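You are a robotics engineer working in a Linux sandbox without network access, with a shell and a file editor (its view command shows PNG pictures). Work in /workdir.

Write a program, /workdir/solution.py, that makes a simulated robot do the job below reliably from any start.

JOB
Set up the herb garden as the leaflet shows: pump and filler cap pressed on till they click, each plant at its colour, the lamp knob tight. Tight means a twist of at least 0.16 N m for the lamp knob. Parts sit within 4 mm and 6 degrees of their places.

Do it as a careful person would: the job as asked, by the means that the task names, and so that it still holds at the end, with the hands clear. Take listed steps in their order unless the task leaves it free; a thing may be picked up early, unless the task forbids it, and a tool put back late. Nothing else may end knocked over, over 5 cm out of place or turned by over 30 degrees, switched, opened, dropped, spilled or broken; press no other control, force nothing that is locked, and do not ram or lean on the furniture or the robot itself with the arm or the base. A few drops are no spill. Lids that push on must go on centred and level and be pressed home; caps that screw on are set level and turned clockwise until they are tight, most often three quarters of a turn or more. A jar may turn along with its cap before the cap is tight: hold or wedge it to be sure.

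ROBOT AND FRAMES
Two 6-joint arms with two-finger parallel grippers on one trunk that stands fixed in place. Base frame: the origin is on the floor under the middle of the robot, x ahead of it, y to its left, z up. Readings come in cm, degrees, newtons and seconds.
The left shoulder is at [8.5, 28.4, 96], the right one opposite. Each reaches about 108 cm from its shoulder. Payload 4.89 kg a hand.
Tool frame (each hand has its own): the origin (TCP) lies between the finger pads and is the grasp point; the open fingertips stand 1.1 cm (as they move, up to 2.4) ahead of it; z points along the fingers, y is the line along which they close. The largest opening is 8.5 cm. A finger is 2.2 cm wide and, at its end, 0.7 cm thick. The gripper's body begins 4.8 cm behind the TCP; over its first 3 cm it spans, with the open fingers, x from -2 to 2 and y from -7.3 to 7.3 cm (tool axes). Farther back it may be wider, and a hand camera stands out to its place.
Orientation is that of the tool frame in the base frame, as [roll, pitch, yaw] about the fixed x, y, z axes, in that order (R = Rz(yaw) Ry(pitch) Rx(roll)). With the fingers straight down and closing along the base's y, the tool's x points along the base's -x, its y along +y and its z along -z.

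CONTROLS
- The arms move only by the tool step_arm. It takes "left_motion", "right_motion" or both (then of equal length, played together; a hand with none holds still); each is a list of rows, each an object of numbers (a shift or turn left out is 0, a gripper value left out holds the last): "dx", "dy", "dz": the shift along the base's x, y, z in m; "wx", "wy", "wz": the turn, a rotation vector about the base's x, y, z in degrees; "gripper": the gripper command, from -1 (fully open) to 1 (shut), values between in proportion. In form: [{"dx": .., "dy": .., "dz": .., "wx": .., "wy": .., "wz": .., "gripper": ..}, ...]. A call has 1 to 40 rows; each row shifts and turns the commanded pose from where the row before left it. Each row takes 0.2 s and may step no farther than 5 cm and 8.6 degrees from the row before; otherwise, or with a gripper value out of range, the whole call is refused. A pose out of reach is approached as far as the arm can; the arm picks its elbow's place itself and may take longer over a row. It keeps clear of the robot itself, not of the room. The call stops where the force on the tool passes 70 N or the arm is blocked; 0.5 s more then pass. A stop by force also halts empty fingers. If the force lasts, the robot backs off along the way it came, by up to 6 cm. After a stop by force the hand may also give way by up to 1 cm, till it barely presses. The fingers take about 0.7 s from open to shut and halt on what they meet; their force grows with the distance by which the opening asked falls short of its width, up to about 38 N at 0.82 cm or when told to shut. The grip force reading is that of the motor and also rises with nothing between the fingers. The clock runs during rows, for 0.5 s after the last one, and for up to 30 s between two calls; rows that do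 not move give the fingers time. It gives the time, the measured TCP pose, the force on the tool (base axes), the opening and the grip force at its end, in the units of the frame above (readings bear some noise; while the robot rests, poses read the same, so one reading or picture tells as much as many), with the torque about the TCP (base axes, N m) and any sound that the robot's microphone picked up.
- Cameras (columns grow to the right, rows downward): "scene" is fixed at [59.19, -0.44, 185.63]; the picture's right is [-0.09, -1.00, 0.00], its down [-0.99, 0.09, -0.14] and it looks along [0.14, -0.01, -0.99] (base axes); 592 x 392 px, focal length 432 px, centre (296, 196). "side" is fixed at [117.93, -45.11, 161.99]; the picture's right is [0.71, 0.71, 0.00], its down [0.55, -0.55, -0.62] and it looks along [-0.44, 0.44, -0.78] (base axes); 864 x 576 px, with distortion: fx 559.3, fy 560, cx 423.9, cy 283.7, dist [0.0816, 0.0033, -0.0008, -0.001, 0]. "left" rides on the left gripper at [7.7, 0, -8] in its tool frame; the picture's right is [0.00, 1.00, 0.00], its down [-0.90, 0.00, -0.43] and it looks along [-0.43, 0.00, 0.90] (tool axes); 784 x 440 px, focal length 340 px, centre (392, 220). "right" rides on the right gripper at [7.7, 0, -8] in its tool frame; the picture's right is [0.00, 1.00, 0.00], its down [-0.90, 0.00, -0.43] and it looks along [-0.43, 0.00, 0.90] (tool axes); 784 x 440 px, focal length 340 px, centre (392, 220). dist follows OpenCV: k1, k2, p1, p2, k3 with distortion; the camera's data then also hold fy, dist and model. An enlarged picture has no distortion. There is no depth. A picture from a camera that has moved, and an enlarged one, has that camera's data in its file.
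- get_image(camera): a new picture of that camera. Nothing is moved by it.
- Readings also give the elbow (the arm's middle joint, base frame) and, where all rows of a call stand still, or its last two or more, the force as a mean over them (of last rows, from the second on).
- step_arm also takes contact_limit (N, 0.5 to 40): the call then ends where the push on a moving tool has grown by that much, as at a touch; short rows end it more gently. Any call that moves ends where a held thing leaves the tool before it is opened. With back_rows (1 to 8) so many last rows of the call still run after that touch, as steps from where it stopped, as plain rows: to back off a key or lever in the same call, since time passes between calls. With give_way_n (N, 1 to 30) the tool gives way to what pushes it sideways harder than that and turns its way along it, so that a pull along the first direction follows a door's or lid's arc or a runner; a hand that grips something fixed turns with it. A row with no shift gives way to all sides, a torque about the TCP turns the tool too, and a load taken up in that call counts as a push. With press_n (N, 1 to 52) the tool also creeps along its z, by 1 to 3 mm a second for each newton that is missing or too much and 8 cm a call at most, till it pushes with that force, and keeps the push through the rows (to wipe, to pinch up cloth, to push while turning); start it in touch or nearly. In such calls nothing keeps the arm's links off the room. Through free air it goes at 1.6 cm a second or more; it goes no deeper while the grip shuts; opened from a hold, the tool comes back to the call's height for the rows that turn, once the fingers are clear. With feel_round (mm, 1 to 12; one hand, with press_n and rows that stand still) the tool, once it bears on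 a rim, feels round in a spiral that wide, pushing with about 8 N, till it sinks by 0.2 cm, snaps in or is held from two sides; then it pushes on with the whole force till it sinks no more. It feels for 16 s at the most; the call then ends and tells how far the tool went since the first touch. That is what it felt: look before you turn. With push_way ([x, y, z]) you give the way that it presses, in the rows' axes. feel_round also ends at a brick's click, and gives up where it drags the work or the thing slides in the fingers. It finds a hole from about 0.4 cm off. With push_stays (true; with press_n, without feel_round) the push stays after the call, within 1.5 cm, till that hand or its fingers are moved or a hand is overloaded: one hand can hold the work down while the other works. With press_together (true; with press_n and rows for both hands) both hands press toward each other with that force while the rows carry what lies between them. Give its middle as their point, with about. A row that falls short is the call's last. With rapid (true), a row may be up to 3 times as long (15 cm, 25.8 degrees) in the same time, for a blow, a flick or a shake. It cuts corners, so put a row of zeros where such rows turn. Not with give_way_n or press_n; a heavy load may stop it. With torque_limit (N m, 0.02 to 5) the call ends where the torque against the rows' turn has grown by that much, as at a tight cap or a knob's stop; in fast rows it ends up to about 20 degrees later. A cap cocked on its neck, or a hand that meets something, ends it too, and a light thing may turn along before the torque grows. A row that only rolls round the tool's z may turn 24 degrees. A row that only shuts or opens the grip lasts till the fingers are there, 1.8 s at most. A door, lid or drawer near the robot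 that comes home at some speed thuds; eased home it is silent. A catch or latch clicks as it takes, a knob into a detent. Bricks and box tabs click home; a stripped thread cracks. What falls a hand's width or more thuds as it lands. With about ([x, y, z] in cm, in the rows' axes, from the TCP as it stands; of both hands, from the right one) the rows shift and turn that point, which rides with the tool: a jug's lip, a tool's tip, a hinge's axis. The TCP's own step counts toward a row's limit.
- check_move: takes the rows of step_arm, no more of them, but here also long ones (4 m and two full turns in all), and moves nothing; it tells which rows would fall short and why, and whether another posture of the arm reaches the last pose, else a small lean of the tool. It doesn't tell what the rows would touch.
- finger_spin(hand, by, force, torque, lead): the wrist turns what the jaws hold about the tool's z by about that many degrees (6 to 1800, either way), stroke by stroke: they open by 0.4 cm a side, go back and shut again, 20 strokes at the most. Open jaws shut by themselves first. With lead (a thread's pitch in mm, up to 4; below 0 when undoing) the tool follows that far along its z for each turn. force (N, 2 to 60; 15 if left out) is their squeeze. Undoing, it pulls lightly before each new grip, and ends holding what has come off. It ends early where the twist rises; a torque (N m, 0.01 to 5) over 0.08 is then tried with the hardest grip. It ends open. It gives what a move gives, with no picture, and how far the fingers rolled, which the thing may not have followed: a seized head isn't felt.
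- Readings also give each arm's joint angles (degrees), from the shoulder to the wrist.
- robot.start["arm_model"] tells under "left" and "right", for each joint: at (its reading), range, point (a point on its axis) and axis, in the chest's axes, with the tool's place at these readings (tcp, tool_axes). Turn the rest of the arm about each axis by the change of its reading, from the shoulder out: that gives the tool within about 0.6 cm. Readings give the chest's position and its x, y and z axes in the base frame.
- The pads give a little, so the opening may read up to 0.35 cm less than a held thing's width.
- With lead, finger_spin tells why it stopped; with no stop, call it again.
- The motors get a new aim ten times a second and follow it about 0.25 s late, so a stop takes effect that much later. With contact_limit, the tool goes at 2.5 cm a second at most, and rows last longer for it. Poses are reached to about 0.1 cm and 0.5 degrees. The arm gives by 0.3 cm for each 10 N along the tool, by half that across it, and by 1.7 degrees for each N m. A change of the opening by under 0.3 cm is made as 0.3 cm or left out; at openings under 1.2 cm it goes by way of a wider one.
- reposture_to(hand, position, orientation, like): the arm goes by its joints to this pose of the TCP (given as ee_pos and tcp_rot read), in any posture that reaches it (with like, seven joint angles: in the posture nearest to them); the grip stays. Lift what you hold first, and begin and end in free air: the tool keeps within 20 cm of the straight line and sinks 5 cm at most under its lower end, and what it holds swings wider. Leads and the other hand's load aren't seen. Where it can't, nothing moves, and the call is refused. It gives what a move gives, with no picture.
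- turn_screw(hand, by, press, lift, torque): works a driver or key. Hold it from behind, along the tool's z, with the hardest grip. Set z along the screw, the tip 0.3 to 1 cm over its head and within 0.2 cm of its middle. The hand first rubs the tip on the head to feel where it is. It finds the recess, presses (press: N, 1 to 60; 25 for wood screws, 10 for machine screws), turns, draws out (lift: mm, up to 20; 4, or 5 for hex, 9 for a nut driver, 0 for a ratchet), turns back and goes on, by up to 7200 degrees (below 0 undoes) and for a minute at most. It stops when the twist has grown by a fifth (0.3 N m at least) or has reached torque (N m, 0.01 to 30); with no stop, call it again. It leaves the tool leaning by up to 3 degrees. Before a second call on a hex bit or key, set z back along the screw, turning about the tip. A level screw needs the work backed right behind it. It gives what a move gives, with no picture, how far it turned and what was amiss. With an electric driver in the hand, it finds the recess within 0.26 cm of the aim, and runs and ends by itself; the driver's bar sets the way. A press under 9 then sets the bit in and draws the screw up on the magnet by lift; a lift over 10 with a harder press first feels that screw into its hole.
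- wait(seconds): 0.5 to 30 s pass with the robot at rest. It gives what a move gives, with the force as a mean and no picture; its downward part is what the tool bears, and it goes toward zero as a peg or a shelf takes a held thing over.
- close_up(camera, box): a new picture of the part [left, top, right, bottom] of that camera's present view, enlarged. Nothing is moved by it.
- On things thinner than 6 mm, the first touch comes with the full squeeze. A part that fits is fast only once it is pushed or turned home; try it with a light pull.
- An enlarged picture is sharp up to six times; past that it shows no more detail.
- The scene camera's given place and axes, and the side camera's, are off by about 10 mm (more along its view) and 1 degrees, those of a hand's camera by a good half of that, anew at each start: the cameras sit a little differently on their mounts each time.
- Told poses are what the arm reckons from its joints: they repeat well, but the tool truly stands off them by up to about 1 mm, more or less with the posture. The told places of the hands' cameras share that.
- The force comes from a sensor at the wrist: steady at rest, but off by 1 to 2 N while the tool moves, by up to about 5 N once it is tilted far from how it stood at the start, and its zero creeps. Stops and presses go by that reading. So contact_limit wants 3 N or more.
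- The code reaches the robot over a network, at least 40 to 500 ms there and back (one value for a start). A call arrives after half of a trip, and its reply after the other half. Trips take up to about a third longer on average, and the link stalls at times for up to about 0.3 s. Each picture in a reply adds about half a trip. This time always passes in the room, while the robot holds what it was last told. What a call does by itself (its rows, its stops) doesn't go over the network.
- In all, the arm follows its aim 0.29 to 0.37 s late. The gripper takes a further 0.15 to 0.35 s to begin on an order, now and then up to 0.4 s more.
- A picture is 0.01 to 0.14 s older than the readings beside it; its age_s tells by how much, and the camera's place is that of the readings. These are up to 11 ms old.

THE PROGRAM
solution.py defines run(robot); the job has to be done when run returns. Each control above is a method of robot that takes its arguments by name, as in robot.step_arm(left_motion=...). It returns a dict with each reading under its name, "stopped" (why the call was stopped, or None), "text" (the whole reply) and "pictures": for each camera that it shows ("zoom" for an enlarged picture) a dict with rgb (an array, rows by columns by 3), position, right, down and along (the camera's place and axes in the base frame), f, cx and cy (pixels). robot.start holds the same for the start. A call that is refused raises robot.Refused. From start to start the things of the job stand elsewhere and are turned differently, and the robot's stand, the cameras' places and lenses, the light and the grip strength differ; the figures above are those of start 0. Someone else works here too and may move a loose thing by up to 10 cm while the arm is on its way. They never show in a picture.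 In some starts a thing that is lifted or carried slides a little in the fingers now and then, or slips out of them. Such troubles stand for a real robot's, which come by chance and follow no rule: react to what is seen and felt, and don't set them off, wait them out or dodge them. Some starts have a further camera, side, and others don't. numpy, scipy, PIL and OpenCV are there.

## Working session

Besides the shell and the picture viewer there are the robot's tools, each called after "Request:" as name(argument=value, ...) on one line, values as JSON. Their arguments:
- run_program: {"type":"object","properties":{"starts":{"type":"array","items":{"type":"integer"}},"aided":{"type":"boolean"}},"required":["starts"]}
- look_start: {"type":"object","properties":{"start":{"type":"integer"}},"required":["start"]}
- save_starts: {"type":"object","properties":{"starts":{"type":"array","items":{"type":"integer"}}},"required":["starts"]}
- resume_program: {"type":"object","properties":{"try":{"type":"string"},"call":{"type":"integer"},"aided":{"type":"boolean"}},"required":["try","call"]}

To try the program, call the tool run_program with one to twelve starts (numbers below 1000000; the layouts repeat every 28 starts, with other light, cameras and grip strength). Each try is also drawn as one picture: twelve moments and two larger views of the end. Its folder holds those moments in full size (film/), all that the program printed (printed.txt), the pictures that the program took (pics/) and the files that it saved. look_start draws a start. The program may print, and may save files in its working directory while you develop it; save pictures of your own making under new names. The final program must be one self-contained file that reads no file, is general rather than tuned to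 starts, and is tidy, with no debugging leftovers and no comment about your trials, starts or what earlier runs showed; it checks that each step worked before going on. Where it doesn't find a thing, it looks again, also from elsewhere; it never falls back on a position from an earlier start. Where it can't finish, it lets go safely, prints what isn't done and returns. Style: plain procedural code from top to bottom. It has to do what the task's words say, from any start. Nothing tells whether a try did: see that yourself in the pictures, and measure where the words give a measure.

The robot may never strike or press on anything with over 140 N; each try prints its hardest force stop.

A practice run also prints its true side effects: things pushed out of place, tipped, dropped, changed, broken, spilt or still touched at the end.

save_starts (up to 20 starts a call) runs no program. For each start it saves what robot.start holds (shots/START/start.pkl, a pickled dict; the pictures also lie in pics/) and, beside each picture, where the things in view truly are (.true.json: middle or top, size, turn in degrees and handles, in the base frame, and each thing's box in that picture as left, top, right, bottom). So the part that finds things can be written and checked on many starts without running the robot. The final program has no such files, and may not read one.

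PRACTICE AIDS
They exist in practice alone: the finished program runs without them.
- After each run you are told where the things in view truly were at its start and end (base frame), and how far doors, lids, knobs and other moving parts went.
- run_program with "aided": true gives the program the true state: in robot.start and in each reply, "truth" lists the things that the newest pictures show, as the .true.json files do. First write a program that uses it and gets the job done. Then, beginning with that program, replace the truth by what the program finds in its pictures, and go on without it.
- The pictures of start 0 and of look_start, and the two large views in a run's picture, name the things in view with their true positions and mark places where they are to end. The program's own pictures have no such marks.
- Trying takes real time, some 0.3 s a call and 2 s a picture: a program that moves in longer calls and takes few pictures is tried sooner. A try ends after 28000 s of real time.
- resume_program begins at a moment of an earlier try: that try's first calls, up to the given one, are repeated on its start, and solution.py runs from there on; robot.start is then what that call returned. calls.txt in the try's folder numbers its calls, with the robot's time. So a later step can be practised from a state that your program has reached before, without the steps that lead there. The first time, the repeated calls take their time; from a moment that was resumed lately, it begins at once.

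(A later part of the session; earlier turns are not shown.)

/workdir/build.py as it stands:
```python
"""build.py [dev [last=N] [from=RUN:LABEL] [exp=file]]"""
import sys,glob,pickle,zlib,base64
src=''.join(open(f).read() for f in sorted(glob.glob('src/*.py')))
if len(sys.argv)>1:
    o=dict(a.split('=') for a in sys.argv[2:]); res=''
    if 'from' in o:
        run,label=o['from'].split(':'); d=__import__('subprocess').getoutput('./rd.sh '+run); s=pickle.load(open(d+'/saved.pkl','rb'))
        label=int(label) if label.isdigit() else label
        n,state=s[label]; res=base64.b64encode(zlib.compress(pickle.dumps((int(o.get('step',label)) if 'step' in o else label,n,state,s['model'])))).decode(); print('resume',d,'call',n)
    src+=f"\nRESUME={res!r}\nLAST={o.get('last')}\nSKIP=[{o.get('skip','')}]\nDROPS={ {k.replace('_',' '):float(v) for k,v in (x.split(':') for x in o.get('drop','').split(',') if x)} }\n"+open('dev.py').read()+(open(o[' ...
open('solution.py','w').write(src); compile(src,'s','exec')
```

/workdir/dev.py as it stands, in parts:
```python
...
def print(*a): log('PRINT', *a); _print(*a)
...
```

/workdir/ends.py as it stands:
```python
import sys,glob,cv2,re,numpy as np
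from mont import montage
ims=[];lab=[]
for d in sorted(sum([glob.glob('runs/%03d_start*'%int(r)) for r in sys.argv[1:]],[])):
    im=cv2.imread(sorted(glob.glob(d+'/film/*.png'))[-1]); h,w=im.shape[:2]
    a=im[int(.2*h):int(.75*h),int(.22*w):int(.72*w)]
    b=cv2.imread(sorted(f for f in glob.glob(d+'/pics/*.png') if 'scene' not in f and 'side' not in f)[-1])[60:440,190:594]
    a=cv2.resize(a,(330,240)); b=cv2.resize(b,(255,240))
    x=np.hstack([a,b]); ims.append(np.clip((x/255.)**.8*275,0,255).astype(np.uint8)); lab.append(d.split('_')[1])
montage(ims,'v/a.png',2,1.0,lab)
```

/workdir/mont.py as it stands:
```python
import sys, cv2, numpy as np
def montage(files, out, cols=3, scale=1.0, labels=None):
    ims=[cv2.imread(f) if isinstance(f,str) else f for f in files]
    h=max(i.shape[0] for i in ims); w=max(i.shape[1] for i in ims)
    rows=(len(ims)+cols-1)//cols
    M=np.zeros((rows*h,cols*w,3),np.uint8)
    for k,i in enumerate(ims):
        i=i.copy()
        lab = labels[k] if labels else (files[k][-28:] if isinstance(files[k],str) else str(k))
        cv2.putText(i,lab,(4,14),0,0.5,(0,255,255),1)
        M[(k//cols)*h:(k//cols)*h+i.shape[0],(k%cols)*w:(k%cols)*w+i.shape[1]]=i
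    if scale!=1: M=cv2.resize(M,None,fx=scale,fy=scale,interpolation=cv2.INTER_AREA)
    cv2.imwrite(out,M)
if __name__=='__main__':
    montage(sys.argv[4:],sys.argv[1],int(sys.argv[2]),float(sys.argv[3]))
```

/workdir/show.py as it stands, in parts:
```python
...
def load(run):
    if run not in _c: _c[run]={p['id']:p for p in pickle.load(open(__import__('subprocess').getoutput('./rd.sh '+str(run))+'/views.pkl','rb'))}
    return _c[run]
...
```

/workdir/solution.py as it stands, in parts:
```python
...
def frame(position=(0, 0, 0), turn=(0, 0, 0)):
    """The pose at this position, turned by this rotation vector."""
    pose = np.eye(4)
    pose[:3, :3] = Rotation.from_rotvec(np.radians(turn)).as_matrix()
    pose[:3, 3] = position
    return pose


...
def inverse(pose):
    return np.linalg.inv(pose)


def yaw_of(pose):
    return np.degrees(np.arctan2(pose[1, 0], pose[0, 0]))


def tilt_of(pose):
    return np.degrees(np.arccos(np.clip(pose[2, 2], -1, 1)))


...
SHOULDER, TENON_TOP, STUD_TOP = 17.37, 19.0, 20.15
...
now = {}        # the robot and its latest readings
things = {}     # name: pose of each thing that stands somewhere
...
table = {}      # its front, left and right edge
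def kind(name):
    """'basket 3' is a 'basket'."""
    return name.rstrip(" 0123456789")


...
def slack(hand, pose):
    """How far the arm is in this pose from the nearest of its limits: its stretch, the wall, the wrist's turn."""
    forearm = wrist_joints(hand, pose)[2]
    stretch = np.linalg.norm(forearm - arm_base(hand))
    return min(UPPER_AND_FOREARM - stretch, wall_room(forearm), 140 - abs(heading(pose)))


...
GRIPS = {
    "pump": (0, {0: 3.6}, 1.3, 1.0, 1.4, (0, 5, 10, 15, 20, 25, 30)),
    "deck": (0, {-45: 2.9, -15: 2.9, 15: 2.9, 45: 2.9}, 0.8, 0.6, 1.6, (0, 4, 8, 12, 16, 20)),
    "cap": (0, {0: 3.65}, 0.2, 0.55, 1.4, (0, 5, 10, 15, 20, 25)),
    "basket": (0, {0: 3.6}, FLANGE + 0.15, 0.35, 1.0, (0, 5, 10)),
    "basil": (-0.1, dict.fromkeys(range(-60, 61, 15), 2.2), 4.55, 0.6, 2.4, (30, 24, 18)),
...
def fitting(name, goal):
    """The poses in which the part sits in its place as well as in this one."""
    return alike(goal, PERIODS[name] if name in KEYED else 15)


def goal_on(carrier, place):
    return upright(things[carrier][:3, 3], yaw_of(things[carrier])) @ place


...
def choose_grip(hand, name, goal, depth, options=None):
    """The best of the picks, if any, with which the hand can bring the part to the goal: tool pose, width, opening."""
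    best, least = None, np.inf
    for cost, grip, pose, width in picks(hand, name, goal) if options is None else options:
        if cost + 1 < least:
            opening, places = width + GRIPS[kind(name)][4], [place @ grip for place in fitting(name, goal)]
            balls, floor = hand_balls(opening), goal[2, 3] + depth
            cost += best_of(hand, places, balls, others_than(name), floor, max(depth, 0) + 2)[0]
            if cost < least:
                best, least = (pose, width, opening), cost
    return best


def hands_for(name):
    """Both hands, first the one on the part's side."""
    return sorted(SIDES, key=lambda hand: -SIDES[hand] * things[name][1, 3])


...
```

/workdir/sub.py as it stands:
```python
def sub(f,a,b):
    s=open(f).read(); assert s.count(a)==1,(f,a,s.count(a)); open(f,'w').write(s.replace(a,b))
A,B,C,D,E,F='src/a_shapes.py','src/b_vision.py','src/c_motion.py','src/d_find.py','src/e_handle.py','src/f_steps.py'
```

```bash
cd /workdir && cat plan1.py | head -70; cat dev.py | head -120; ls runs/*/saved.pkl | wc -l
```

```text
exec(open('show.py').read().split("if __name__")[0])
import types,time
L=pickle.load(open('layouts.pkl','rb'))
def tryg(hand,name,goal,depth):
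    try:
        p,w,o=choose_grip(hand,name,goal,depth); return '%s y%.0f l%.0f'%(name[:4],heading(p),180-tilt_of(p))
    except Trouble: return name[:4].upper()+'!!'
for n in [int(a) for a in sys.argv[1:]] or range(14):
    st=pickle.load(open(f'shots/{n}/start.pkl','rb'))
    for d in (things,stands_on,sunk,gains,table): d.clear()
    now.update(st,robot=types.SimpleNamespace(start=st)); things.update(L[n][0]); table.update(L[n][1])
    true=[t for t in json.load(open(f'shots/{n}/pics/000_scene.true.json'))['things'] if 'tank' in t['name']][0] if (json:=__import__('json')) else 0
    tk=upright((*true['centre'][:2],74),true['yaw']+90)@frame((-1.7,0,0)); off=tk[:3,3]-things['tank'][:3,3]
    for k in things: things[k]=shifted(things[k],off)
    table.update(front=table['front']+off[0],left=table['left']+off[1],right=table['right']+off[1])
    things.setdefault('lamp',upright((76,-28,74))); things.setdefault('knob',upright((87,-36,74))); things.setdefault('cap',upright((84,-26,74)))
    put_on("post", "block", things["block"] @ frame(HOLDER_FLOOR * Z), BLOCK_TOP - HOLDER_FLOOR)
    for i,(x,y) in enumerate(RACK_HOLES,1):
        put_on(f"basket {i}","basket rack",things["basket rack"]@frame((x,y,BASKET_RACK_TOP-FLANGE)),FLANGE)
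        put_on(f"{('basil','rosemary','seed plug')[(i+n)%3]} {(i-1)//3+1}","plant rack",things["plant rack"]@frame((x,y,HOLDER_FLOOR)),PLANT_RACK_TOP-HOLDER_FLOOR)
    o=[]
    def inst(hand,name,carrier,place,depth,show=True):
        r=tryg(hand,name,things[carrier]@place,depth)
        if show or '!' in r: o.append(r)
        put_on(name,carrier,things[carrier]@place,depth)
    inst('right','pump','tank',frame(SEAT_TOP*Z),0); del things['pump'],stands_on['pump']
    o.append(tryg('left','deck',things['tank']@frame(LEDGE*Z),0)); things['deck']=things['tank']@frame(LEDGE*Z); put_on('tank','deck',things['tank'],0)
    try: spot=free_spot()[1]
    except Trouble: print(n,'NO SPOT'); continue
    o.append('spot(%.0f,%.0f,%.0f)'%(*spot[:2,3],yaw_of(spot))); o.append(tryg('left','deck',spot@frame(LEDGE*Z),0)); relocate('deck',spot@frame(LEDGE*Z))
    inst('right','cap','deck',frame(CAP_FOOT*Z),0)
    for i,((x,y),_) in enumerate(RINGS,1): inst('left',f'basket {i}','deck',frame((x,y,DECK_TOP-FLANGE)),FLANGE,False)
    for plant,colour in (("basil","purple"),("rosemary","green"),("seed plug","orange")):
        for k,b in enumerate([f"basket {i}" for i,r in enumerate(RINGS,1) if r[1]==colour],1): inst('left',f'{plant} {k}',b,frame(PLUG_FOOT*Z),BASKET_TOP-PLUG_FOOT,False)
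    for k,((x,y),_) in enumerate([r for r in RINGS if r[1]=='orange'],1): inst('right',f'dome {k}','deck',frame((x,y,DECK_TOP)),0)
    o.append('blk(%.0f,%.0f,%.0f)'%(*things['block'][:2,3],yaw_of(things['block'])))
    for yw in (0,90):
        things['post']=things['block']@upright(HOLDER_FLOOR*Z,yw); o.append(tryg('right','post',things['tank']@frame((SOCKET_X,0,SOCKET_FLOOR)),TANK_TOP-SOCKET_FLOOR))
    put_on('post','tank',things['tank']@frame((SOCKET_X,0,SOCKET_FLOOR)),TANK_TOP-SOCKET_FLOOR)
    inst('right','lamp','post',frame(SHOULDER*Z),0); inst('right','knob','lamp',frame(HUB_TOP*Z),0)
    o.append('%.1f %.1f'%tuple(slack(h,over_the_stud(things['tank'])) for h in SIDES))
    print(n,' | '.join(o),flush=True)


# ================================================================ DEV HOOKS
import pickle, time, traceback, base64, zlib
_truth = []
_log = open('log.txt', 'w'); _t0 = time.time(); _n = [0]; _pics = []; _drawn = {}
STATE = ('things', 'stands_on', 'sunk', 'held', 'gains', 'mounts', 'levels', 'table')
_quiet = [0]
def log(*a):
    if _quiet[0]: return
    _print('[%d %.0f]' % (_n[0], time.time() - _t0), *a, file=_log); _log.flush()
def r_(v, k=2): return ' '.join(('%.' + str(k) + 'f') % x for x in np.ravel(v))
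def P_(p): return '(%s y%.1f t%.1f)' % (r_(p[:3, 3]), yaw_of(p), tilt_of(p))
class Counted:
    def __init__(s, robot): s.r = robot; s.start = robot.start; s.Refused = robot.Refused
    def __getattr__(s, name):
        def call(**kw):
            try: r = getattr(s.r, name)(**kw)
            except s.r.Refused as e:
                log('REFUSED', name, e); raise
            _n[0] += 1
            if name == 'get_image':
                for t in r.get('truth') or []:
                    if not any(k['name'] == t['name'] and np.linalg.norm(np.subtract(k['centre'], t['centre'])) < 0.6 for k in _truth):
                        _truth.append(t); log('    TRUTH', t['name'], t['centre'], t['yaw'], 'tilt', t['tilt'])
            if name not in ('get_image', 'close_up'):
                h = kw.get('hand') or ('left' if 'left_motion' in kw else 'right')
                opts = {k: v for k, v in kw.items() if not k.endswith('motion') and k != 'push_way'}
                T = frame(r[h + '_ee_pos']); T[:3, :3] = Rotation.from_euler('xyz', r[h + '_tcp_rot'], degrees=True).as_matrix()
                extra = [l for l in r['text'].split('\n') if l and not l.startswith(('left_', 'right_', 'chest', 't:')) and 'joints allow' not in l]
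                log('  .', name if name != 'step_arm' else len(kw.get(h + '_motion')), h[0], r_(T[:3, 3]), 'y%.1f l%.1f' % (heading(T), 180 - tilt_of(T)), 'F', r_(r[h + '_wrist_force'], 1), 'M', r_(r[h + '_wrist_torque']), 'w', r[h + '_width'], opts or '', ' / '.join(extra))
            return r
        return call
def _wrap(name, after):
    f = globals()[name]
    def g(*a, **k):
        r = f(*a, **k); after(r, *a, **k); return r
    globals()[name] = g
def _key(look): return next((k for k, v in LOOKS.items() if v is look), None) or next((kind(h['name']) for h in held.values()), '?')
def _after_view(v, camera, shown):
    v['id'] = _n[0]
    _pics.append(dict(id=_n[0], camera=camera, jpg=cv2.imencode('.png', np.asarray(shown['rgb']))[1], shown={k: x for k, x in shown.items() if k != 'rgb'},
                      now={k: x for k, x in now.items() if k.startswith(('left_', 'right_'))}, state=pickle.dumps({k: globals()[k] for k in STATE}), drawn=_drawn.setdefault(_n[0], [])))
def _after_fit(r, views, look, pose, *a, **k):
    log('    fit', _key(look), _score.pop() if _score else '', P_(r[0]), 'q%.2f' % r[1], 'd', r_(r[0][:3, 3] - pose[:3, 3]))
    _drawn[views[0]['id']].append((_key(look), r[0], k.get('floor', a[2] if len(a) > 2 else 0)))
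_depth = [0]; _score = []; _search = search
def search(view, look, poses, reach, *a, **k):
    _depth[0] += 1; r = _search(view, look, poses, reach, *a, **k); _depth[0] -= 1
    if not _depth[0]:
        _score[:] = ['s%.2f' % r[0][0]]
        if reach[0] > 5 or r[0][0] < LEAST_SCORES.get(_key(look), 0.35): log('    SEARCH', _key(look), 'reach', reach[0], _score.pop(), P_(r[0][1]))
    return r
_wrap('make_view', _after_view); _wrap('fit', _after_fit)
_wrap('lower', lambda r, *a, **k: log('  lower: high by %.2f' % r))
_wrap('install', lambda r, name, *a, **k: (log('INSTALLED', name, r_(now.pop('off', [0,0,0,2]))), checkpoint(name)))
_wrap('measure_grip', lambda r, h, v: log('  grip', r_(held[h]['grip'][:3, 3]), 'part', P_(part_pose(h))))
_wrap('take_hold', lambda r, h, name, *a, **k: log('  HOLD', name, r_(tool(h)[:3, 3]), 'y%.0f l%.0f' % (heading(tool(h)), 180 - tilt_of(tool(h))), 'slack %.1f' % slack(h, tool(h)), 'w', now[h + '_width']))
_relocate = relocate
def relocate(name, pose):
    if distance(things[name], pose) > 2 and 'right' in mounts and _n[0] > 44 and name != 'deck' and 'find_fallen' not in [f.name for f in traceback.extract_stack()]: log('MOVED', name, r_(things[name][:2, 3], 1), '->', r_(pose[:2, 3], 1))
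    _relocate(name, pose)
_play = play
def play(hand, rows, **options):
    name = held[hand]['name'] if hand in held else None
    if name in DROPS and len(rows) > 7 and not options and 'origin' in held[hand] and max(abs(r.get('dx', 0)) + abs(r.get('dy', 0)) + abs(r.get('dz', 0)) for r in rows) > 0.015:
        k = int(DROPS.pop(name) * (len(rows) - 3)); log('DROP', name, 'row', k, 'of', len(rows))
        rows = rows[:k + 2]; rows[max(k - 2, 0)]['gripper'] = float(np.clip(1 - 2 * (now[hand + '_width'] + 0.9) / 8.5, -1, 1))
        command('step_arm', **{hand + '_motion': rows}); raise Lost('dropped for practice')
    return _play(hand, rows, **options)
_wrap('find_fallen', lambda r, h, name, *a: log('FALLEN', name, r, stands_on.get(name), 'mid', r_(middle_of(name, things[name]), 1), 'tilt %.0f' % tilt_of(things[name]), 'floor %.1f' % floor_of(name)))
_guesses = guesses; _cases = []
def guesses(views, name, spot, homes):
    _cases.append(pickle.dumps(dict(ids=[v['id'] for v in views], name=name, spot=spot, homes=homes, state={k: globals()[k] for k in STATE}, truth=_truth[-8:])))
    _quiet[0] = 1; t = time.time()
    try: r = sorted(_guesses(views, name, spot, homes), key=lambda e: -e[0])
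    finally: _quiet[0] = 0
    log('GUESS', '%.0fs' % (time.time() - t), ' | '.join('%.2f %s %s t%.0f' % (m, c, r_(middle_of(name, p), 1), tilt_of(p)) for m, c, p, d in r[:3]))
    return r
_install = install
def install(name, *a):
    try: return _install(name, *a)
    except Trouble as e:
        if not KEEP or name in KEYED or name in FASTENED: raise
        log('PRINT gave up', name)
        if held: set_down(now['hand'], *held[now['hand']]['origin'])
KEEP = bool(DROPS)
_print = print
def print(*a): log('PRINT', *a); _print(*a)
_saved = {}; _resumed = []
def checkpoint(label):
    _saved[label] = (_n[0], pickle.dumps({k: globals()[k] for k in STATE}))
    log('=====', label, 'call', _n[0], 't', now.get('t'))
def _step(index, step):
    def g():
        if _resumed:
            for k, v in pickle.loads(_resumed.pop()).items(): globals()[k].update(v)
        checkpoint(index)
        try: step()
        except Exception: log(traceback.format_exc()[-600:]); raise
    return g
_run = run
def run(robot):
    first = 0; _truth.extend(robot.start.get('truth') or [])
    if RESUME:
        first, _n[0], state, model = pickle.loads(zlib.decompress(base64.b64decode(RESUME)))
        for k, v in pickle.loads(state).items(): globals()[k].update(v)
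        _resumed.append(state)
        robot.start.setdefault('arm_model', model); now.update(clicks=0, hand='right')
    _saved['model'] = robot.start['arm_model']
    try:
        if 'experiment' in globals():
            now.update(robot.start, robot=Counted(robot)); experiment()
        else:
            STEPS[:] = [(w, _step(i, s)) for i, (w, s) in enumerate(STEPS)]
            STEPS[:] = [s for i, s in enumerate(STEPS) if i not in SKIP and (first if isinstance(first, int) else 0) <= i < (LAST or 99)]
            _run(Counted(robot))
    except Exception:
        log(traceback.format_exc()); _print(traceback.format_exc()[-200:])
    checkpoint('end')
65
```

```bash
cd /workdir && cat > t34.py <<'E'
import sys,glob,pickle,types
exec(open(sys.argv[1] if len(sys.argv)>1 else 'solution.py').read())
st=pickle.load(open('shots/0/start.pkl','rb'))
for f in sorted(glob.glob('runs/*/saved.pkl')):
    s=pickle.load(open(f,'rb'))
    if 9 not in s or int(f.split('/')[1][:3])<25: continue
    state=pickle.loads(s[9][1])
    for k,v in state.items(): globals()[k].clear(); globals()[k].update(v)
    now.clear(); now.update(st,robot=types.SimpleNamespace(start=dict(st,arm_model=s['model'])))
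    table.pop('right',None)
    goal=goal_on('post',frame(SHOULDER*Z)); o=[]
    for h in hands_for('lamp'):
        c=choose_grip(h,'lamp',goal,0)
        if c:
            at=goal@inverse(things['lamp'])@c[0]
            o.append('%s lean %.0f slack %.1f/%.1f'%(h[0],180-tilt_of(c[0]),slack(h,c[0]),slack(h,at)))
        else: o.append(h[0]+' none')
    print(f.split('/')[1],'post %.0f %.0f'%tuple(goal[:2,3]),'lamp %.0f %.0f y%.0f'%(*things['lamp'][:2,3],yaw_of(things['lamp'])),'|',' | '.join(o))
E
python3 t34.py
```

```text
028_start6 post 90 -13 lamp 75 -32 y3 | r lean 0 slack 26.1/3.6 | l none
029_start6 post 82 -3 lamp 75 -32 y4 | r lean 0 slack 26.3/4.8 | l none
032_start1 post 82 -2 lamp 76 -31 y8 | r lean 0 slack 24.9/4.7 | l none
032_start3 post 82 -3 lamp 77 -34 y-7 | r lean 0 slack 23.9/4.9 | l none
032_start4 post 81 -0 lamp 78 -30 y5 | r lean 0 slack 22.4/4.8 | l none
032_start9 post 86 11 lamp 75 -20 y-2 | r lean 15 slack 29.2/2.1 | l lean 0 slack 1.8/5.0
033_start11 post 79 2 lamp 78 -27 y3 | r lean 0 slack 22.5/5.2 | l none
033_start12 post 80 2 lamp 78 -29 y3 | r lean 0 slack 23.1/4.7 | l none
033_start13 post 80 2 lamp 74 -28 y-2 | r lean 0 slack 26.7/4.6 | l lean 15 slack 2.1/13.2
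033_start28 post 81 0 lamp 73 -30 y-2 | r lean 0 slack 27.4/4.6 | l lean 15 slack 0.4/10.9
033_start30 post 80 2 lamp 79 -28 y3 | r lean 0 slack 22.0/4.7 | l none
033_start33 post 81 -1 lamp 76 -32 y-3 | r lean 0 slack 24.7/4.9 | l none
034_start29 post 82 -1 lamp 76 -31 y8 | r lean 0 slack 24.7/4.3 | l none
034_start30 post 79 3 lamp 78 -27 y3 | r lean 0 slack 21.9/4.4 | l none
034_start31 post 82 -2 lamp 77 -34 y-6 | r lean 0 slack 23.9/4.5 | l none
034_start32 post 81 1 lamp 79 -30 y5 | r lean 0 slack 22.3/4.7 | l none
034_start34 post 82 -2 lamp 75 -32 y3 | r lean 0 slack 26.3/4.8 | l none
034_start35 post 80 1 lamp 76 -30 y-4 | r lean 0 slack 25.3/4.8 | l none
034_start36 post 81 0 lamp 77 -30 y11 | r lean 0 slack 23.8/4.7 | l none
034_start37 post 86 10 lamp 75 -20 y-2 | r lean 15 slack 29.3/2.3 | l lean 0 slack 1.8/4.9
034_start38 post 81 -1 lamp 78 -31 y-3 | r lean 0 slack 22.7/4.9 | l none
034_start39 post 79 3 lamp 78 -27 y3 | r lean 0 slack 22.5/4.7 | l none
034_start40 post 81 1 lamp 78 -29 y2 | r lean 0 slack 23.0/4.6 | l none
034_start41 post 79 4 lamp 74 -28 y-3 | r lean 0 slack 26.7/4.6 | l lean 15 slack 2.0/14.4
043_start104 post 82 -2 lamp 76 -31 y15 | r lean 0 slack 24.7/4.7 | l none
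043_start107 post 80 2 lamp 76 -29 y1 | r lean 0 slack 24.7/4.5 | l none
043_start110 post 82 -1 lamp 75 -31 y7 | r lean 0 slack 26.5/4.9 | l none
043_start86 post 80 2 lamp 79 -27 y3 | r lean 0 slack 21.8/4.6 | l none
043_start96 post 79 3 lamp 78 -29 y3 | r lean 0 slack 23.1/4.9 | l none
```

```bash
cd /workdir && python3 - <<'E'
from sub import *
sub(E,'''        if cost + 1 < least:
            opening, places = width + GRIPS[kind(name)][4], [place @ grip for place in fitting(name, goal)]
''','''        # The lamp may droop in the fingers, and it then takes more reach to hold it level.
        if cost + 1 < least and (name != "lamp" or slack(hand, goal @ grip) > 3):
            opening, places = width + GRIPS[kind(name)][4], [place @ grip for place in fitting(name, goal)]
''')
E
python3 build.py && python3 lint.py && diff final_v4.py solution.py; python3 t34.py | grep -v "r lean 0 slack .*l none"; cp solution.py final_v5.py
```

```text
unused top ['run']
disc unused set() undefined {'y', 'x'} shadows set()
slab unused set() undefined {'x', 'y', 'corner'} shadows set()
1068c1068,1069
<         if cost + 1 < least:
---
>         # The lamp may droop in the fingers, and it then takes more reach to hold it level.
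>         if cost + 1 < least and (name != "lamp" or slack(hand, goal @ grip) > 3):
032_start9 post 86 11 lamp 75 -20 y-2 | r none | l lean 0 slack 1.8/5.0
033_start13 post 80 2 lamp 74 -28 y-2 | r lean 0 slack 26.7/4.6 | l lean 15 slack 2.1/13.2
033_start28 post 81 0 lamp 73 -30 y-2 | r lean 0 slack 27.4/4.6 | l lean 15 slack 0.4/10.9
034_start37 post 86 10 lamp 75 -20 y-2 | r none | l lean 0 slack 1.8/4.9
034_start41 post 79 4 lamp 74 -28 y-3 | r lean 0 slack 26.7/4.6 | l lean 15 slack 2.0/14.4
```

Request:
run_program(starts=[93,68,69,70,71,72,73,74])

```text
start 93: the program ran to its end; ended at 1078 s after 383 calls; force stops 0; side effects: none; picture: runs/046_start93/film.png
truly, at the start (base frame, cm): garden tank middle [89.9, 3.4, 78.1], turned -90.0 degrees; planting deck middle [68.9, 9.3, 75.1], turned -89.0 degrees; grow basket middle [66.3, 42.2, 76.9], turned -67.0 degrees; purple basil seedling middle [93.6, 42.6, 78.8], turned -85.0 degrees; grow basket middle [68.7, 36.5, 76.9], turned -67.0 degrees; purple basil seedling middle [88.5, 29.8, 78.8], turned -35.0 degrees; grow basket middle [71.2, 30.8, 76.9], turned -67.0 degrees; rosemary seedling middle [94.7, 30.3, 79.9], turned 15.0 degrees; grow basket middle [72.0, 44.6, 76.9], turned -67.0 degrees; rosemary seedling middle [88.0, 35.9, 79.9], turned 65.0 degrees; grow basket middle [74.4, 38.9, 76.9], turned -67.0 degrees; seed plug middle [87.4, 42.1, 77.2], turned 115.0 degrees; grow basket middle [76.9, 33.2, 76.9], turned -67.0 degrees; seed plug middle [94.1, 36.5, 77.2], turned 165.0 degrees; clear dome middle [92.9, -16.2, 75.8], turned -107.0 degrees; clear dome middle [94.1, -26.1, 75.8], turned -104.0 degrees
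truly, at the end (base frame, cm): garden tank middle [78.5, 9.2, 78.1], turned -90.0 degrees; planting deck middle [76.7, 9.3, 82.5], turned -90.0 degrees; grow basket middle [73.1, 15.0, 80.5], turned -60.0 degrees; purple basil seedling middle [80.3, 15.1, 82.8], turned -1.0 degrees; grow basket middle [73.3, 3.5, 80.5], turned -48.0 degrees; purple basil seedling middle [73.3, 3.5, 82.8], turned -47.0 degrees; grow basket middle [76.8, -2.2, 80.5], turned -134.0 degrees; rosemary seedling middle [80.3, 3.6, 83.9], turned 11.0 degrees; grow basket middle [76.7, 20.8, 80.5], turned -150.0 degrees; rosemary seedling middle [73.0, 15.0, 83.9], turned 60.0 degrees; grow basket middle [80.4, 15.1, 80.5], turned -45.0 degrees; seed plug middle [76.8, -2.2, 81.2], turned 110.0 degrees; grow basket middle [80.4, 3.5, 80.5], turned -30.0 degrees; seed plug middle [76.6, 20.8, 81.2], turned 145.0 degrees; clear dome middle [76.8, -2.2, 83.8], turned -166.0 degrees; clear dome middle [76.7, 20.7, 83.8], turned -89.0 degrees
dome 1: the fingers met something on their way down to the dome 1
The herb garden is set up.

start 68: the program ran to its end; ended at 1177 s after 386 calls; force stops 0; side effects: none; picture: runs/046_start68/film.png
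truly, at the start (base frame, cm): garden tank middle [91.9, 3.5, 78.1], turned -94.0 degrees; planting deck middle [70.5, 6.7, 75.1], turned -93.0 degrees; grow basket middle [70.5, 45.2, 76.9], turned -81.0 degrees; purple basil seedling middle [93.9, 44.0, 78.8], turned -77.0 degrees; grow basket middle [71.5, 39.1, 76.9], turned -81.0 degrees; purple basil seedling middle [90.7, 30.5, 78.8], turned -27.0 degrees; grow basket middle [72.5, 32.9, 76.9], turned -81.0 degrees; rosemary seedling middle [96.7, 31.9, 79.9], turned 23.0 degrees; grow basket middle [76.6, 46.2, 76.9], turned -81.0 degrees; rosemary seedling middle [89.3, 36.5, 79.9], turned 73.0 degrees; grow basket middle [77.6, 40.0, 76.9], turned -81.0 degrees; seed plug middle [87.9, 42.6, 77.2], turned 123.0 degrees; grow basket middle [78.6, 33.9, 76.9], turned -81.0 degrees; seed plug middle [95.3, 37.9, 77.2], turned 173.0 degrees; clear dome middle [97.2, -18.8, 75.8], turned -72.0 degrees; clear dome middle [92.2, -26.2, 75.8], turned -90.0 degrees
truly, at the end (base frame, cm): garden tank middle [73.0, 1.6, 78.1], turned -90.0 degrees; planting deck middle [71.3, 1.6, 82.5], turned -90.0 degrees; grow basket middle [67.8, 7.3, 80.5], turned -74.0 degrees; purple basil seedling middle [74.8, 7.3, 82.8], turned -2.0 degrees; grow basket middle [67.8, -4.2, 80.5], turned -47.0 degrees; purple basil seedling middle [67.7, -4.2, 82.8], turned -31.0 degrees; grow basket middle [71.3, -9.9, 80.5], turned -135.0 degrees; rosemary seedling middle [74.8, -4.2, 83.9], turned 24.0 degrees; grow basket middle [71.2, 13.1, 80.5], turned -129.0 degrees; rosemary seedling middle [67.7, 7.3, 83.9], turned 90.0 degrees; grow basket middle [74.9, 7.3, 80.5], turned -43.0 degrees; seed plug middle [71.3, -9.9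, 81.2], turned 125.0 degrees; grow basket middle [74.9, -4.2, 80.5], turned -31.0 degrees; seed plug middle [71.3, 13.1, 81.2], turned -150.0 degrees; clear dome middle [71.1, 13.0, 83.8], turned -74.0 degrees; clear dome middle [71.2, -10.0, 83.8], turned -45.0 degrees
deck: the fingers did not close on the deck
The herb garden is set up.

start 69: the program ran to its end; ended at 1097 s after 369 calls; force stops 0; side effects: none; picture: runs/046_start69/film.png
truly, at the start (base frame, cm): garden tank middle [90.9, 3.5, 78.1], turned -90.0 degrees; planting deck middle [68.5, 5.2, 75.1], turned -90.0 degrees; grow basket middle [70.3, 40.5, 76.9], turned -100.0 degrees; purple basil seedling middle [92.6, 40.6, 78.8], turned -79.0 degrees; grow basket middle [69.2, 34.4, 76.9], turned -100.0 degrees; purple basil seedling middle [88.8, 27.3, 78.8], turned -29.0 degrees; grow basket middle [68.1, 28.3, 76.9], turned -100.0 degrees; rosemary seedling middle [94.9, 28.4, 79.9], turned 21.0 degrees; grow basket middle [76.4, 39.4, 76.9], turned -100.0 degrees; rosemary seedling middle [87.7, 33.4, 79.9], turned 71.0 degrees; grow basket middle [75.3, 33.3, 76.9], turned -100.0 degrees; seed plug middle [86.6, 39.5, 77.2], turned 121.0 degrees; grow basket middle [74.2, 27.2, 76.9], turned -100.0 degrees; seed plug middle [93.8, 34.5, 77.2], turned 171.0 degrees; clear dome middle [93.5, -17.0, 75.8], turned -118.0 degrees; clear dome middle [94.3, -28.2, 75.8], turned -72.0 degrees
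truly, at the end (base frame, cm): garden tank middle [72.3, 3.5, 78.1], turned -89.0 degrees; planting deck middle [70.6, 3.4, 82.5], turned -89.0 degrees; grow basket middle [66.9, 9.1, 80.5], turned -105.0 degrees; purple basil seedling middle [74.3, 9.3, 82.8], turned -5.0 degrees; grow basket middle [67.1, -2.5, 80.5], turned -133.0 degrees; purple basil seedling middle [67.0, -2.5, 82.8], turned -47.0 degrees; grow basket middle [70.7, -8.1, 80.5], turned -46.0 degrees; rosemary seedling middle [74.2, -2.3, 83.9], turned 41.0 degrees; grow basket middle [70.5, 14.9, 80.5], turned -18.0 degrees; rosemary seedling middle [66.9, 9.1, 83.9], turned 91.0 degrees; grow basket middle [74.2, 9.3, 80.5], turned -146.0 degrees; seed plug middle [70.8, -8.1, 81.2], turned 126.0 degrees; grow basket middle [74.3, -2.4, 80.5], turned -149.0 degrees; seed plug middle [70.5, 14.8, 81.2], turned 175.0 degrees; clear dome middle [70.7, -8.2, 83.8], turned -118.0 degrees; clear dome middle [70.5, 14.9, 83.8], turned -72.0 degrees
The herb garden is set up.

start 70: the program ran to its end; ended at 1133 s after 363 calls; force stops 0; side effects: none; picture: runs/046_start70/film.png
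truly, at the start (base frame, cm): garden tank middle [87.7, 5.5, 78.1], turned -89.0 degrees; planting deck middle [68.7, 5.8, 75.1], turned -90.0 degrees; grow basket middle [69.8, 39.4, 76.9], turned -92.0 degrees; purple basil seedling middle [96.4, 41.1, 78.8], turned -117.0 degrees; grow basket middle [69.6, 33.2, 76.9], turned -92.0 degrees; purple basil seedling middle [85.2, 32.9, 78.8], turned -67.0 degrees; grow basket middle [69.3, 27.0, 76.9], turned -92.0 degrees; rosemary seedling middle [90.7, 30.1, 79.9], turned -17.0 degrees; grow basket middle [76.0, 39.2, 76.9], turned -92.0 degrees; rosemary seedling middle [88.0, 38.5, 79.9], turned 33.0 degrees; grow basket middle [75.8, 33.0, 76.9], turned -92.0 degrees; seed plug middle [90.9, 44.0, 77.2], turned 83.0 degrees; grow basket middle [75.5, 26.8, 76.9], turned -92.0 degrees; seed plug middle [93.6, 35.6, 77.2], turned 133.0 degrees; clear dome middle [102.6, -18.0, 75.8], turned -87.0 degrees; clear dome middle [93.7, -20.5, 75.8], turned -82.0 degrees
truly, at the end (base frame, cm): garden tank middle [71.9, 3.4, 78.1], turned -90.0 degrees; planting deck middle [70.3, 3.4, 82.5], turned -90.0 degrees; grow basket middle [66.7, 9.2, 80.5], turned -90.0 degrees; purple basil seedling middle [73.7, 9.2, 82.8], turned 179.0 degrees; grow basket middle [66.8, -2.3, 80.5], turned -157.0 degrees; purple basil seedling middle [66.7, -2.3, 82.8], turned -29.0 degrees; grow basket middle [70.3, -8.1, 80.5], turned -45.0 degrees; rosemary seedling middle [73.8, -2.4, 83.9], turned -20.0 degrees; grow basket middle [70.3, 15.0, 80.5], turned -167.0 degrees; rosemary seedling middle [66.6, 9.2, 83.9], turned 30.0 degrees; grow basket middle [73.8, 9.2, 80.5], turned -135.0 degrees; seed plug middle [70.2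, -8.1, 81.2], turned 79.0 degrees; grow basket middle [73.9, -2.4, 80.5], turned -148.0 degrees; seed plug middle [70.2, 14.9, 81.2], turned 131.0 degrees; clear dome middle [70.3, 14.9, 83.8], turned -133.0 degrees; clear dome middle [70.3, -8.2, 83.8], turned -80.0 degrees
The herb garden is set up.

start 71: the program ran to its end; ended at 1159 s after 362 calls; force stops 0; side effects: none; picture: runs/046_start71/film.png
truly, at the start (base frame, cm): garden tank middle [91.8, 2.2, 78.1], turned -93.0 degrees; planting deck middle [71.4, 8.4, 75.1], turned -102.0 degrees; grow basket middle [71.9, 42.4, 76.9], turned -89.0 degrees; purple basil seedling middle [94.9, 42.0, 78.8], turned -97.0 degrees; grow basket middle [72.0, 36.2, 76.9], turned -89.0 degrees; purple basil seedling middle [87.3, 30.4, 78.8], turned -47.0 degrees; grow basket middle [72.1, 30.0, 76.9], turned -89.0 degrees; rosemary seedling middle [93.5, 29.7, 79.9], turned 3.0 degrees; grow basket middle [78.1, 42.5, 76.9], turned -89.0 degrees; rosemary seedling middle [88.1, 36.6, 79.9], turned 53.0 degrees; grow basket middle [78.2, 36.3, 76.9], turned -89.0 degrees; seed plug middle [88.8, 42.7, 77.2], turned 103.0 degrees; grow basket middle [78.3, 30.1, 76.9], turned -89.0 degrees; seed plug middle [94.2, 35.9, 77.2], turned 153.0 degrees; clear dome middle [101.6, -18.0, 75.8], turned -123.0 degrees; clear dome middle [91.7, -25.3, 75.8], turned -116.0 degrees
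truly, at the end (base frame, cm): garden tank middle [70.8, 5.4, 78.1], turned -90.0 degrees; planting deck middle [69.2, 5.5, 82.5], turned -90.0 degrees; grow basket middle [65.7, 11.3, 80.5], turned -90.0 degrees; purple basil seedling middle [72.6, 11.3, 82.8], turned -8.0 degrees; grow basket middle [65.4, -0.3, 80.5], turned -47.0 degrees; purple basil seedling middle [65.3, -0.4, 82.8], turned -43.0 degrees; grow basket middle [69.1, -6.1, 80.5], turned -135.0 degrees; rosemary seedling middle [72.7, -0.4, 83.9], turned 10.0 degrees; grow basket middle [69.2, 17.0, 80.5], turned 180.0 degrees; rosemary seedling middle [65.6, 11.4, 83.9], turned 59.0 degrees; grow basket middle [72.7, 11.3, 80.5], turned -44.0 degrees; seed plug middle [69.1, -6.1, 81.2], turned 110.0 degrees; grow basket middle [72.7, -0.4, 80.5], turned -31.0 degrees; seed plug middle [69.3, 17.0, 81.2], turned 145.0 degrees; clear dome middle [69.0, -6.0, 83.8], turned -153.0 degrees; clear dome middle [69.2, 17.1, 83.8], turned -116.0 degrees
The herb garden is set up.

start 72: the program ran to its end; ended at 1232 s after 365 calls; force stops 0; side effects: none; picture: runs/046_start72/film.png
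truly, at the start (base frame, cm): garden tank middle [91.6, 5.8, 78.1], turned -93.0 degrees; planting deck middle [69.9, 0.3, 75.1], turned -93.0 degrees; grow basket middle [71.1, 43.1, 76.9], turned -84.0 degrees; purple basil seedling middle [96.1, 43.3, 78.8], turned -97.0 degrees; grow basket middle [71.7, 36.9, 76.9], turned -84.0 degrees; purple basil seedling middle [88.5, 31.7, 78.8], turned -47.0 degrees; grow basket middle [72.4, 30.8, 76.9], turned -84.0 degrees; rosemary seedling middle [94.7, 31.0, 79.9], turned 3.0 degrees; grow basket middle [77.2, 43.8, 76.9], turned -84.0 degrees; rosemary seedling middle [89.2, 37.9, 79.9], turned 53.0 degrees; grow basket middle [77.9, 37.6, 76.9], turned -84.0 degrees; seed plug middle [89.9, 44.0, 77.2], turned 103.0 degrees; grow basket middle [78.6, 31.5, 76.9], turned -84.0 degrees; seed plug middle [95.4, 37.2, 77.2], turned 153.0 degrees; clear dome middle [92.5, -14.4, 75.8], turned -86.0 degrees; clear dome middle [101.1, -20.0, 75.8], turned -93.0 degrees
truly, at the end (base frame, cm): garden tank middle [75.1, -1.7, 78.1], turned -90.0 degrees; planting deck middle [73.4, -1.8, 82.5], turned -90.0 degrees; grow basket middle [69.9, 4.0, 80.5], turned -91.0 degrees; purple basil seedling middle [77.1, 3.9, 82.8], turned -11.0 degrees; grow basket middle [69.9, -7.6, 80.5], turned -48.0 degrees; purple basil seedling middle [69.8, -7.6, 82.8], turned -35.0 degrees; grow basket middle [73.5, -13.4, 80.5], turned -135.0 degrees; rosemary seedling middle [77.0, -7.7, 83.9], turned 10.0 degrees; grow basket middle [73.5, 9.7, 80.5], turned 0.0 degrees; rosemary seedling middle [69.8, 4.0, 83.9], turned 60.0 degrees; grow basket middle [77.1, 4.0, 80.5], turned -45.0 degrees; seed plug middle [73.4, -13.4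, 81.2], turned 106.0 degrees; grow basket middle [77.1, -7.7, 80.5], turned -42.0 degrees; seed plug middle [73.5, 9.7, 81.2], turned 160.0 degrees; clear dome middle [73.4, -13.3, 83.8], turned -87.0 degrees; clear dome middle [73.5, 9.8, 83.8], turned -154.0 degrees
The herb garden is set up.

start 73: the program ran to its end; ended at 1110 s after 379 calls; force stops 0; side effects: none; picture: runs/046_start73/film.png
truly, at the start (base frame, cm): garden tank middle [88.2, 5.2, 78.1], turned -89.0 degrees; planting deck middle [70.2, 4.3, 75.1], turned -93.0 degrees; grow basket middle [65.8, 39.7, 76.9], turned -84.0 degrees; purple basil seedling middle [92.8, 41.5, 78.8], turned -70.0 degrees; grow basket middle [66.4, 33.5, 76.9], turned -84.0 degrees; purple basil seedling middle [91.2, 27.7, 78.8], turned -20.0 degrees; grow basket middle [67.0, 27.3, 76.9], turned -84.0 degrees; rosemary seedling middle [97.0, 29.8, 79.9], turned 30.0 degrees; grow basket middle [72.0, 40.3, 76.9], turned -84.0 degrees; rosemary seedling middle [89.0, 33.5, 79.9], turned 80.0 degrees; grow basket middle [72.6, 34.1, 76.9], turned -84.0 degrees; seed plug middle [86.9, 39.4, 77.2], turned 130.0 degrees; grow basket middle [73.2, 27.9, 76.9], turned -84.0 degrees; seed plug middle [94.9, 35.7, 77.2], turned -180.0 degrees; clear dome middle [91.2, -18.5, 75.8], turned -68.0 degrees; clear dome middle [102.6, -15.2, 75.8], turned -100.0 degrees
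truly, at the end (base frame, cm): garden tank middle [70.5, 5.4, 78.1], turned -90.0 degrees; planting deck middle [68.8, 5.5, 82.5], turned -90.0 degrees; grow basket middle [65.3, 11.3, 80.5], turned -91.0 degrees; purple basil seedling middle [72.4, 11.4, 82.8], turned -2.0 degrees; grow basket middle [65.3, -0.2, 80.5], turned -47.0 degrees; purple basil seedling middle [65.3, -0.3, 82.8], turned -47.0 degrees; grow basket middle [68.7, -6.1, 80.5], turned -135.0 degrees; rosemary seedling middle [72.4, -0.3, 83.9], turned 40.0 degrees; grow basket middle [68.8, 16.9, 80.5], turned 0.0 degrees; rosemary seedling middle [65.2, 11.2, 83.9], turned 90.0 degrees; grow basket middle [72.5, 11.4, 80.5], turned -41.0 degrees; seed plug middle [68.7, -6.1, 81.2], turned 125.0 degrees; grow basket middle [72.4, -0.3, 80.5], turned -31.0 degrees; seed plug middle [68.8, 16.9, 81.2], turned 175.0 degrees; clear dome middle [68.8, 16.9, 83.8], turned -67.0 degrees; clear dome middle [68.8, -6.0, 83.8], turned -40.0 degrees
The herb garden is set up.

start 74: the program ran to its end; ended at 1136 s after 367 calls; force stops 0; side effects: none; picture: runs/046_start74/film.png
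truly, at the start (base frame, cm): garden tank middle [88.6, 2.6, 78.1], turned -92.0 degrees; planting deck middle [70.1, 7.4, 75.1], turned -89.0 degrees; grow basket middle [73.0, 45.6, 76.9], turned -96.0 degrees; purple basil seedling middle [97.4, 39.9, 78.8], turned -97.0 degrees; grow basket middle [72.4, 39.5, 76.9], turned -96.0 degrees; purple basil seedling middle [89.6, 28.3, 78.8], turned -47.0 degrees; grow basket middle [71.7, 33.3, 76.9], turned -96.0 degrees; rosemary seedling middle [95.8, 27.6, 79.9], turned 3.0 degrees; grow basket middle [79.2, 45.0, 76.9], turned -96.0 degrees; rosemary seedling middle [90.4, 34.5, 79.9], turned 53.0 degrees; grow basket middle [78.5, 38.8, 76.9], turned -96.0 degrees; seed plug middle [91.2, 40.6, 77.2], turned 103.0 degrees; grow basket middle [77.9, 32.7, 76.9], turned -96.0 degrees; seed plug middle [96.6, 33.7, 77.2], turned 153.0 degrees; clear dome middle [98.9, -17.9, 75.8], turned -102.0 degrees; clear dome middle [93.5, -25.9, 75.8], turned -82.0 degrees
truly, at the end (base frame, cm): garden tank middle [72.3, 2.9, 78.1], turned -90.0 degrees; planting deck middle [70.7, 3.0, 82.5], turned -90.0 degrees; grow basket middle [67.1, 8.8, 80.5], turned -90.0 degrees; purple basil seedling middle [74.3, 8.7, 82.8], turned -10.0 degrees; grow basket middle [67.2, -2.9, 80.5], turned -134.0 degrees; purple basil seedling middle [67.2, -2.9, 82.8], turned -44.0 degrees; grow basket middle [70.7, -8.5, 80.5], turned -45.0 degrees; rosemary seedling middle [74.1, -2.8, 83.9], turned 10.0 degrees; grow basket middle [70.8, 14.5, 80.5], turned 179.0 degrees; rosemary seedling middle [67.1, 8.9, 83.9], turned 60.0 degrees; grow basket middle [74.4, 8.7, 80.5], turned -133.0 degrees; seed plug middle [70.6, -8.5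, 81.2], turned 109.0 degrees; grow basket middle [74.2, -2.8, 80.5], turned -150.0 degrees; seed plug middle [70.7, 14.5, 81.2], turned 160.0 degrees; clear dome middle [70.7, 14.5, 83.8], turned -88.0 degrees; clear dome middle [70.7, -8.5, 83.8], turned -85.0 degrees
dome 1: the fingers did not close on the dome 1
The herb garden is set up.
```

```bash
cd /workdir && python3 ends.py 46
```

```text
(no output)
```

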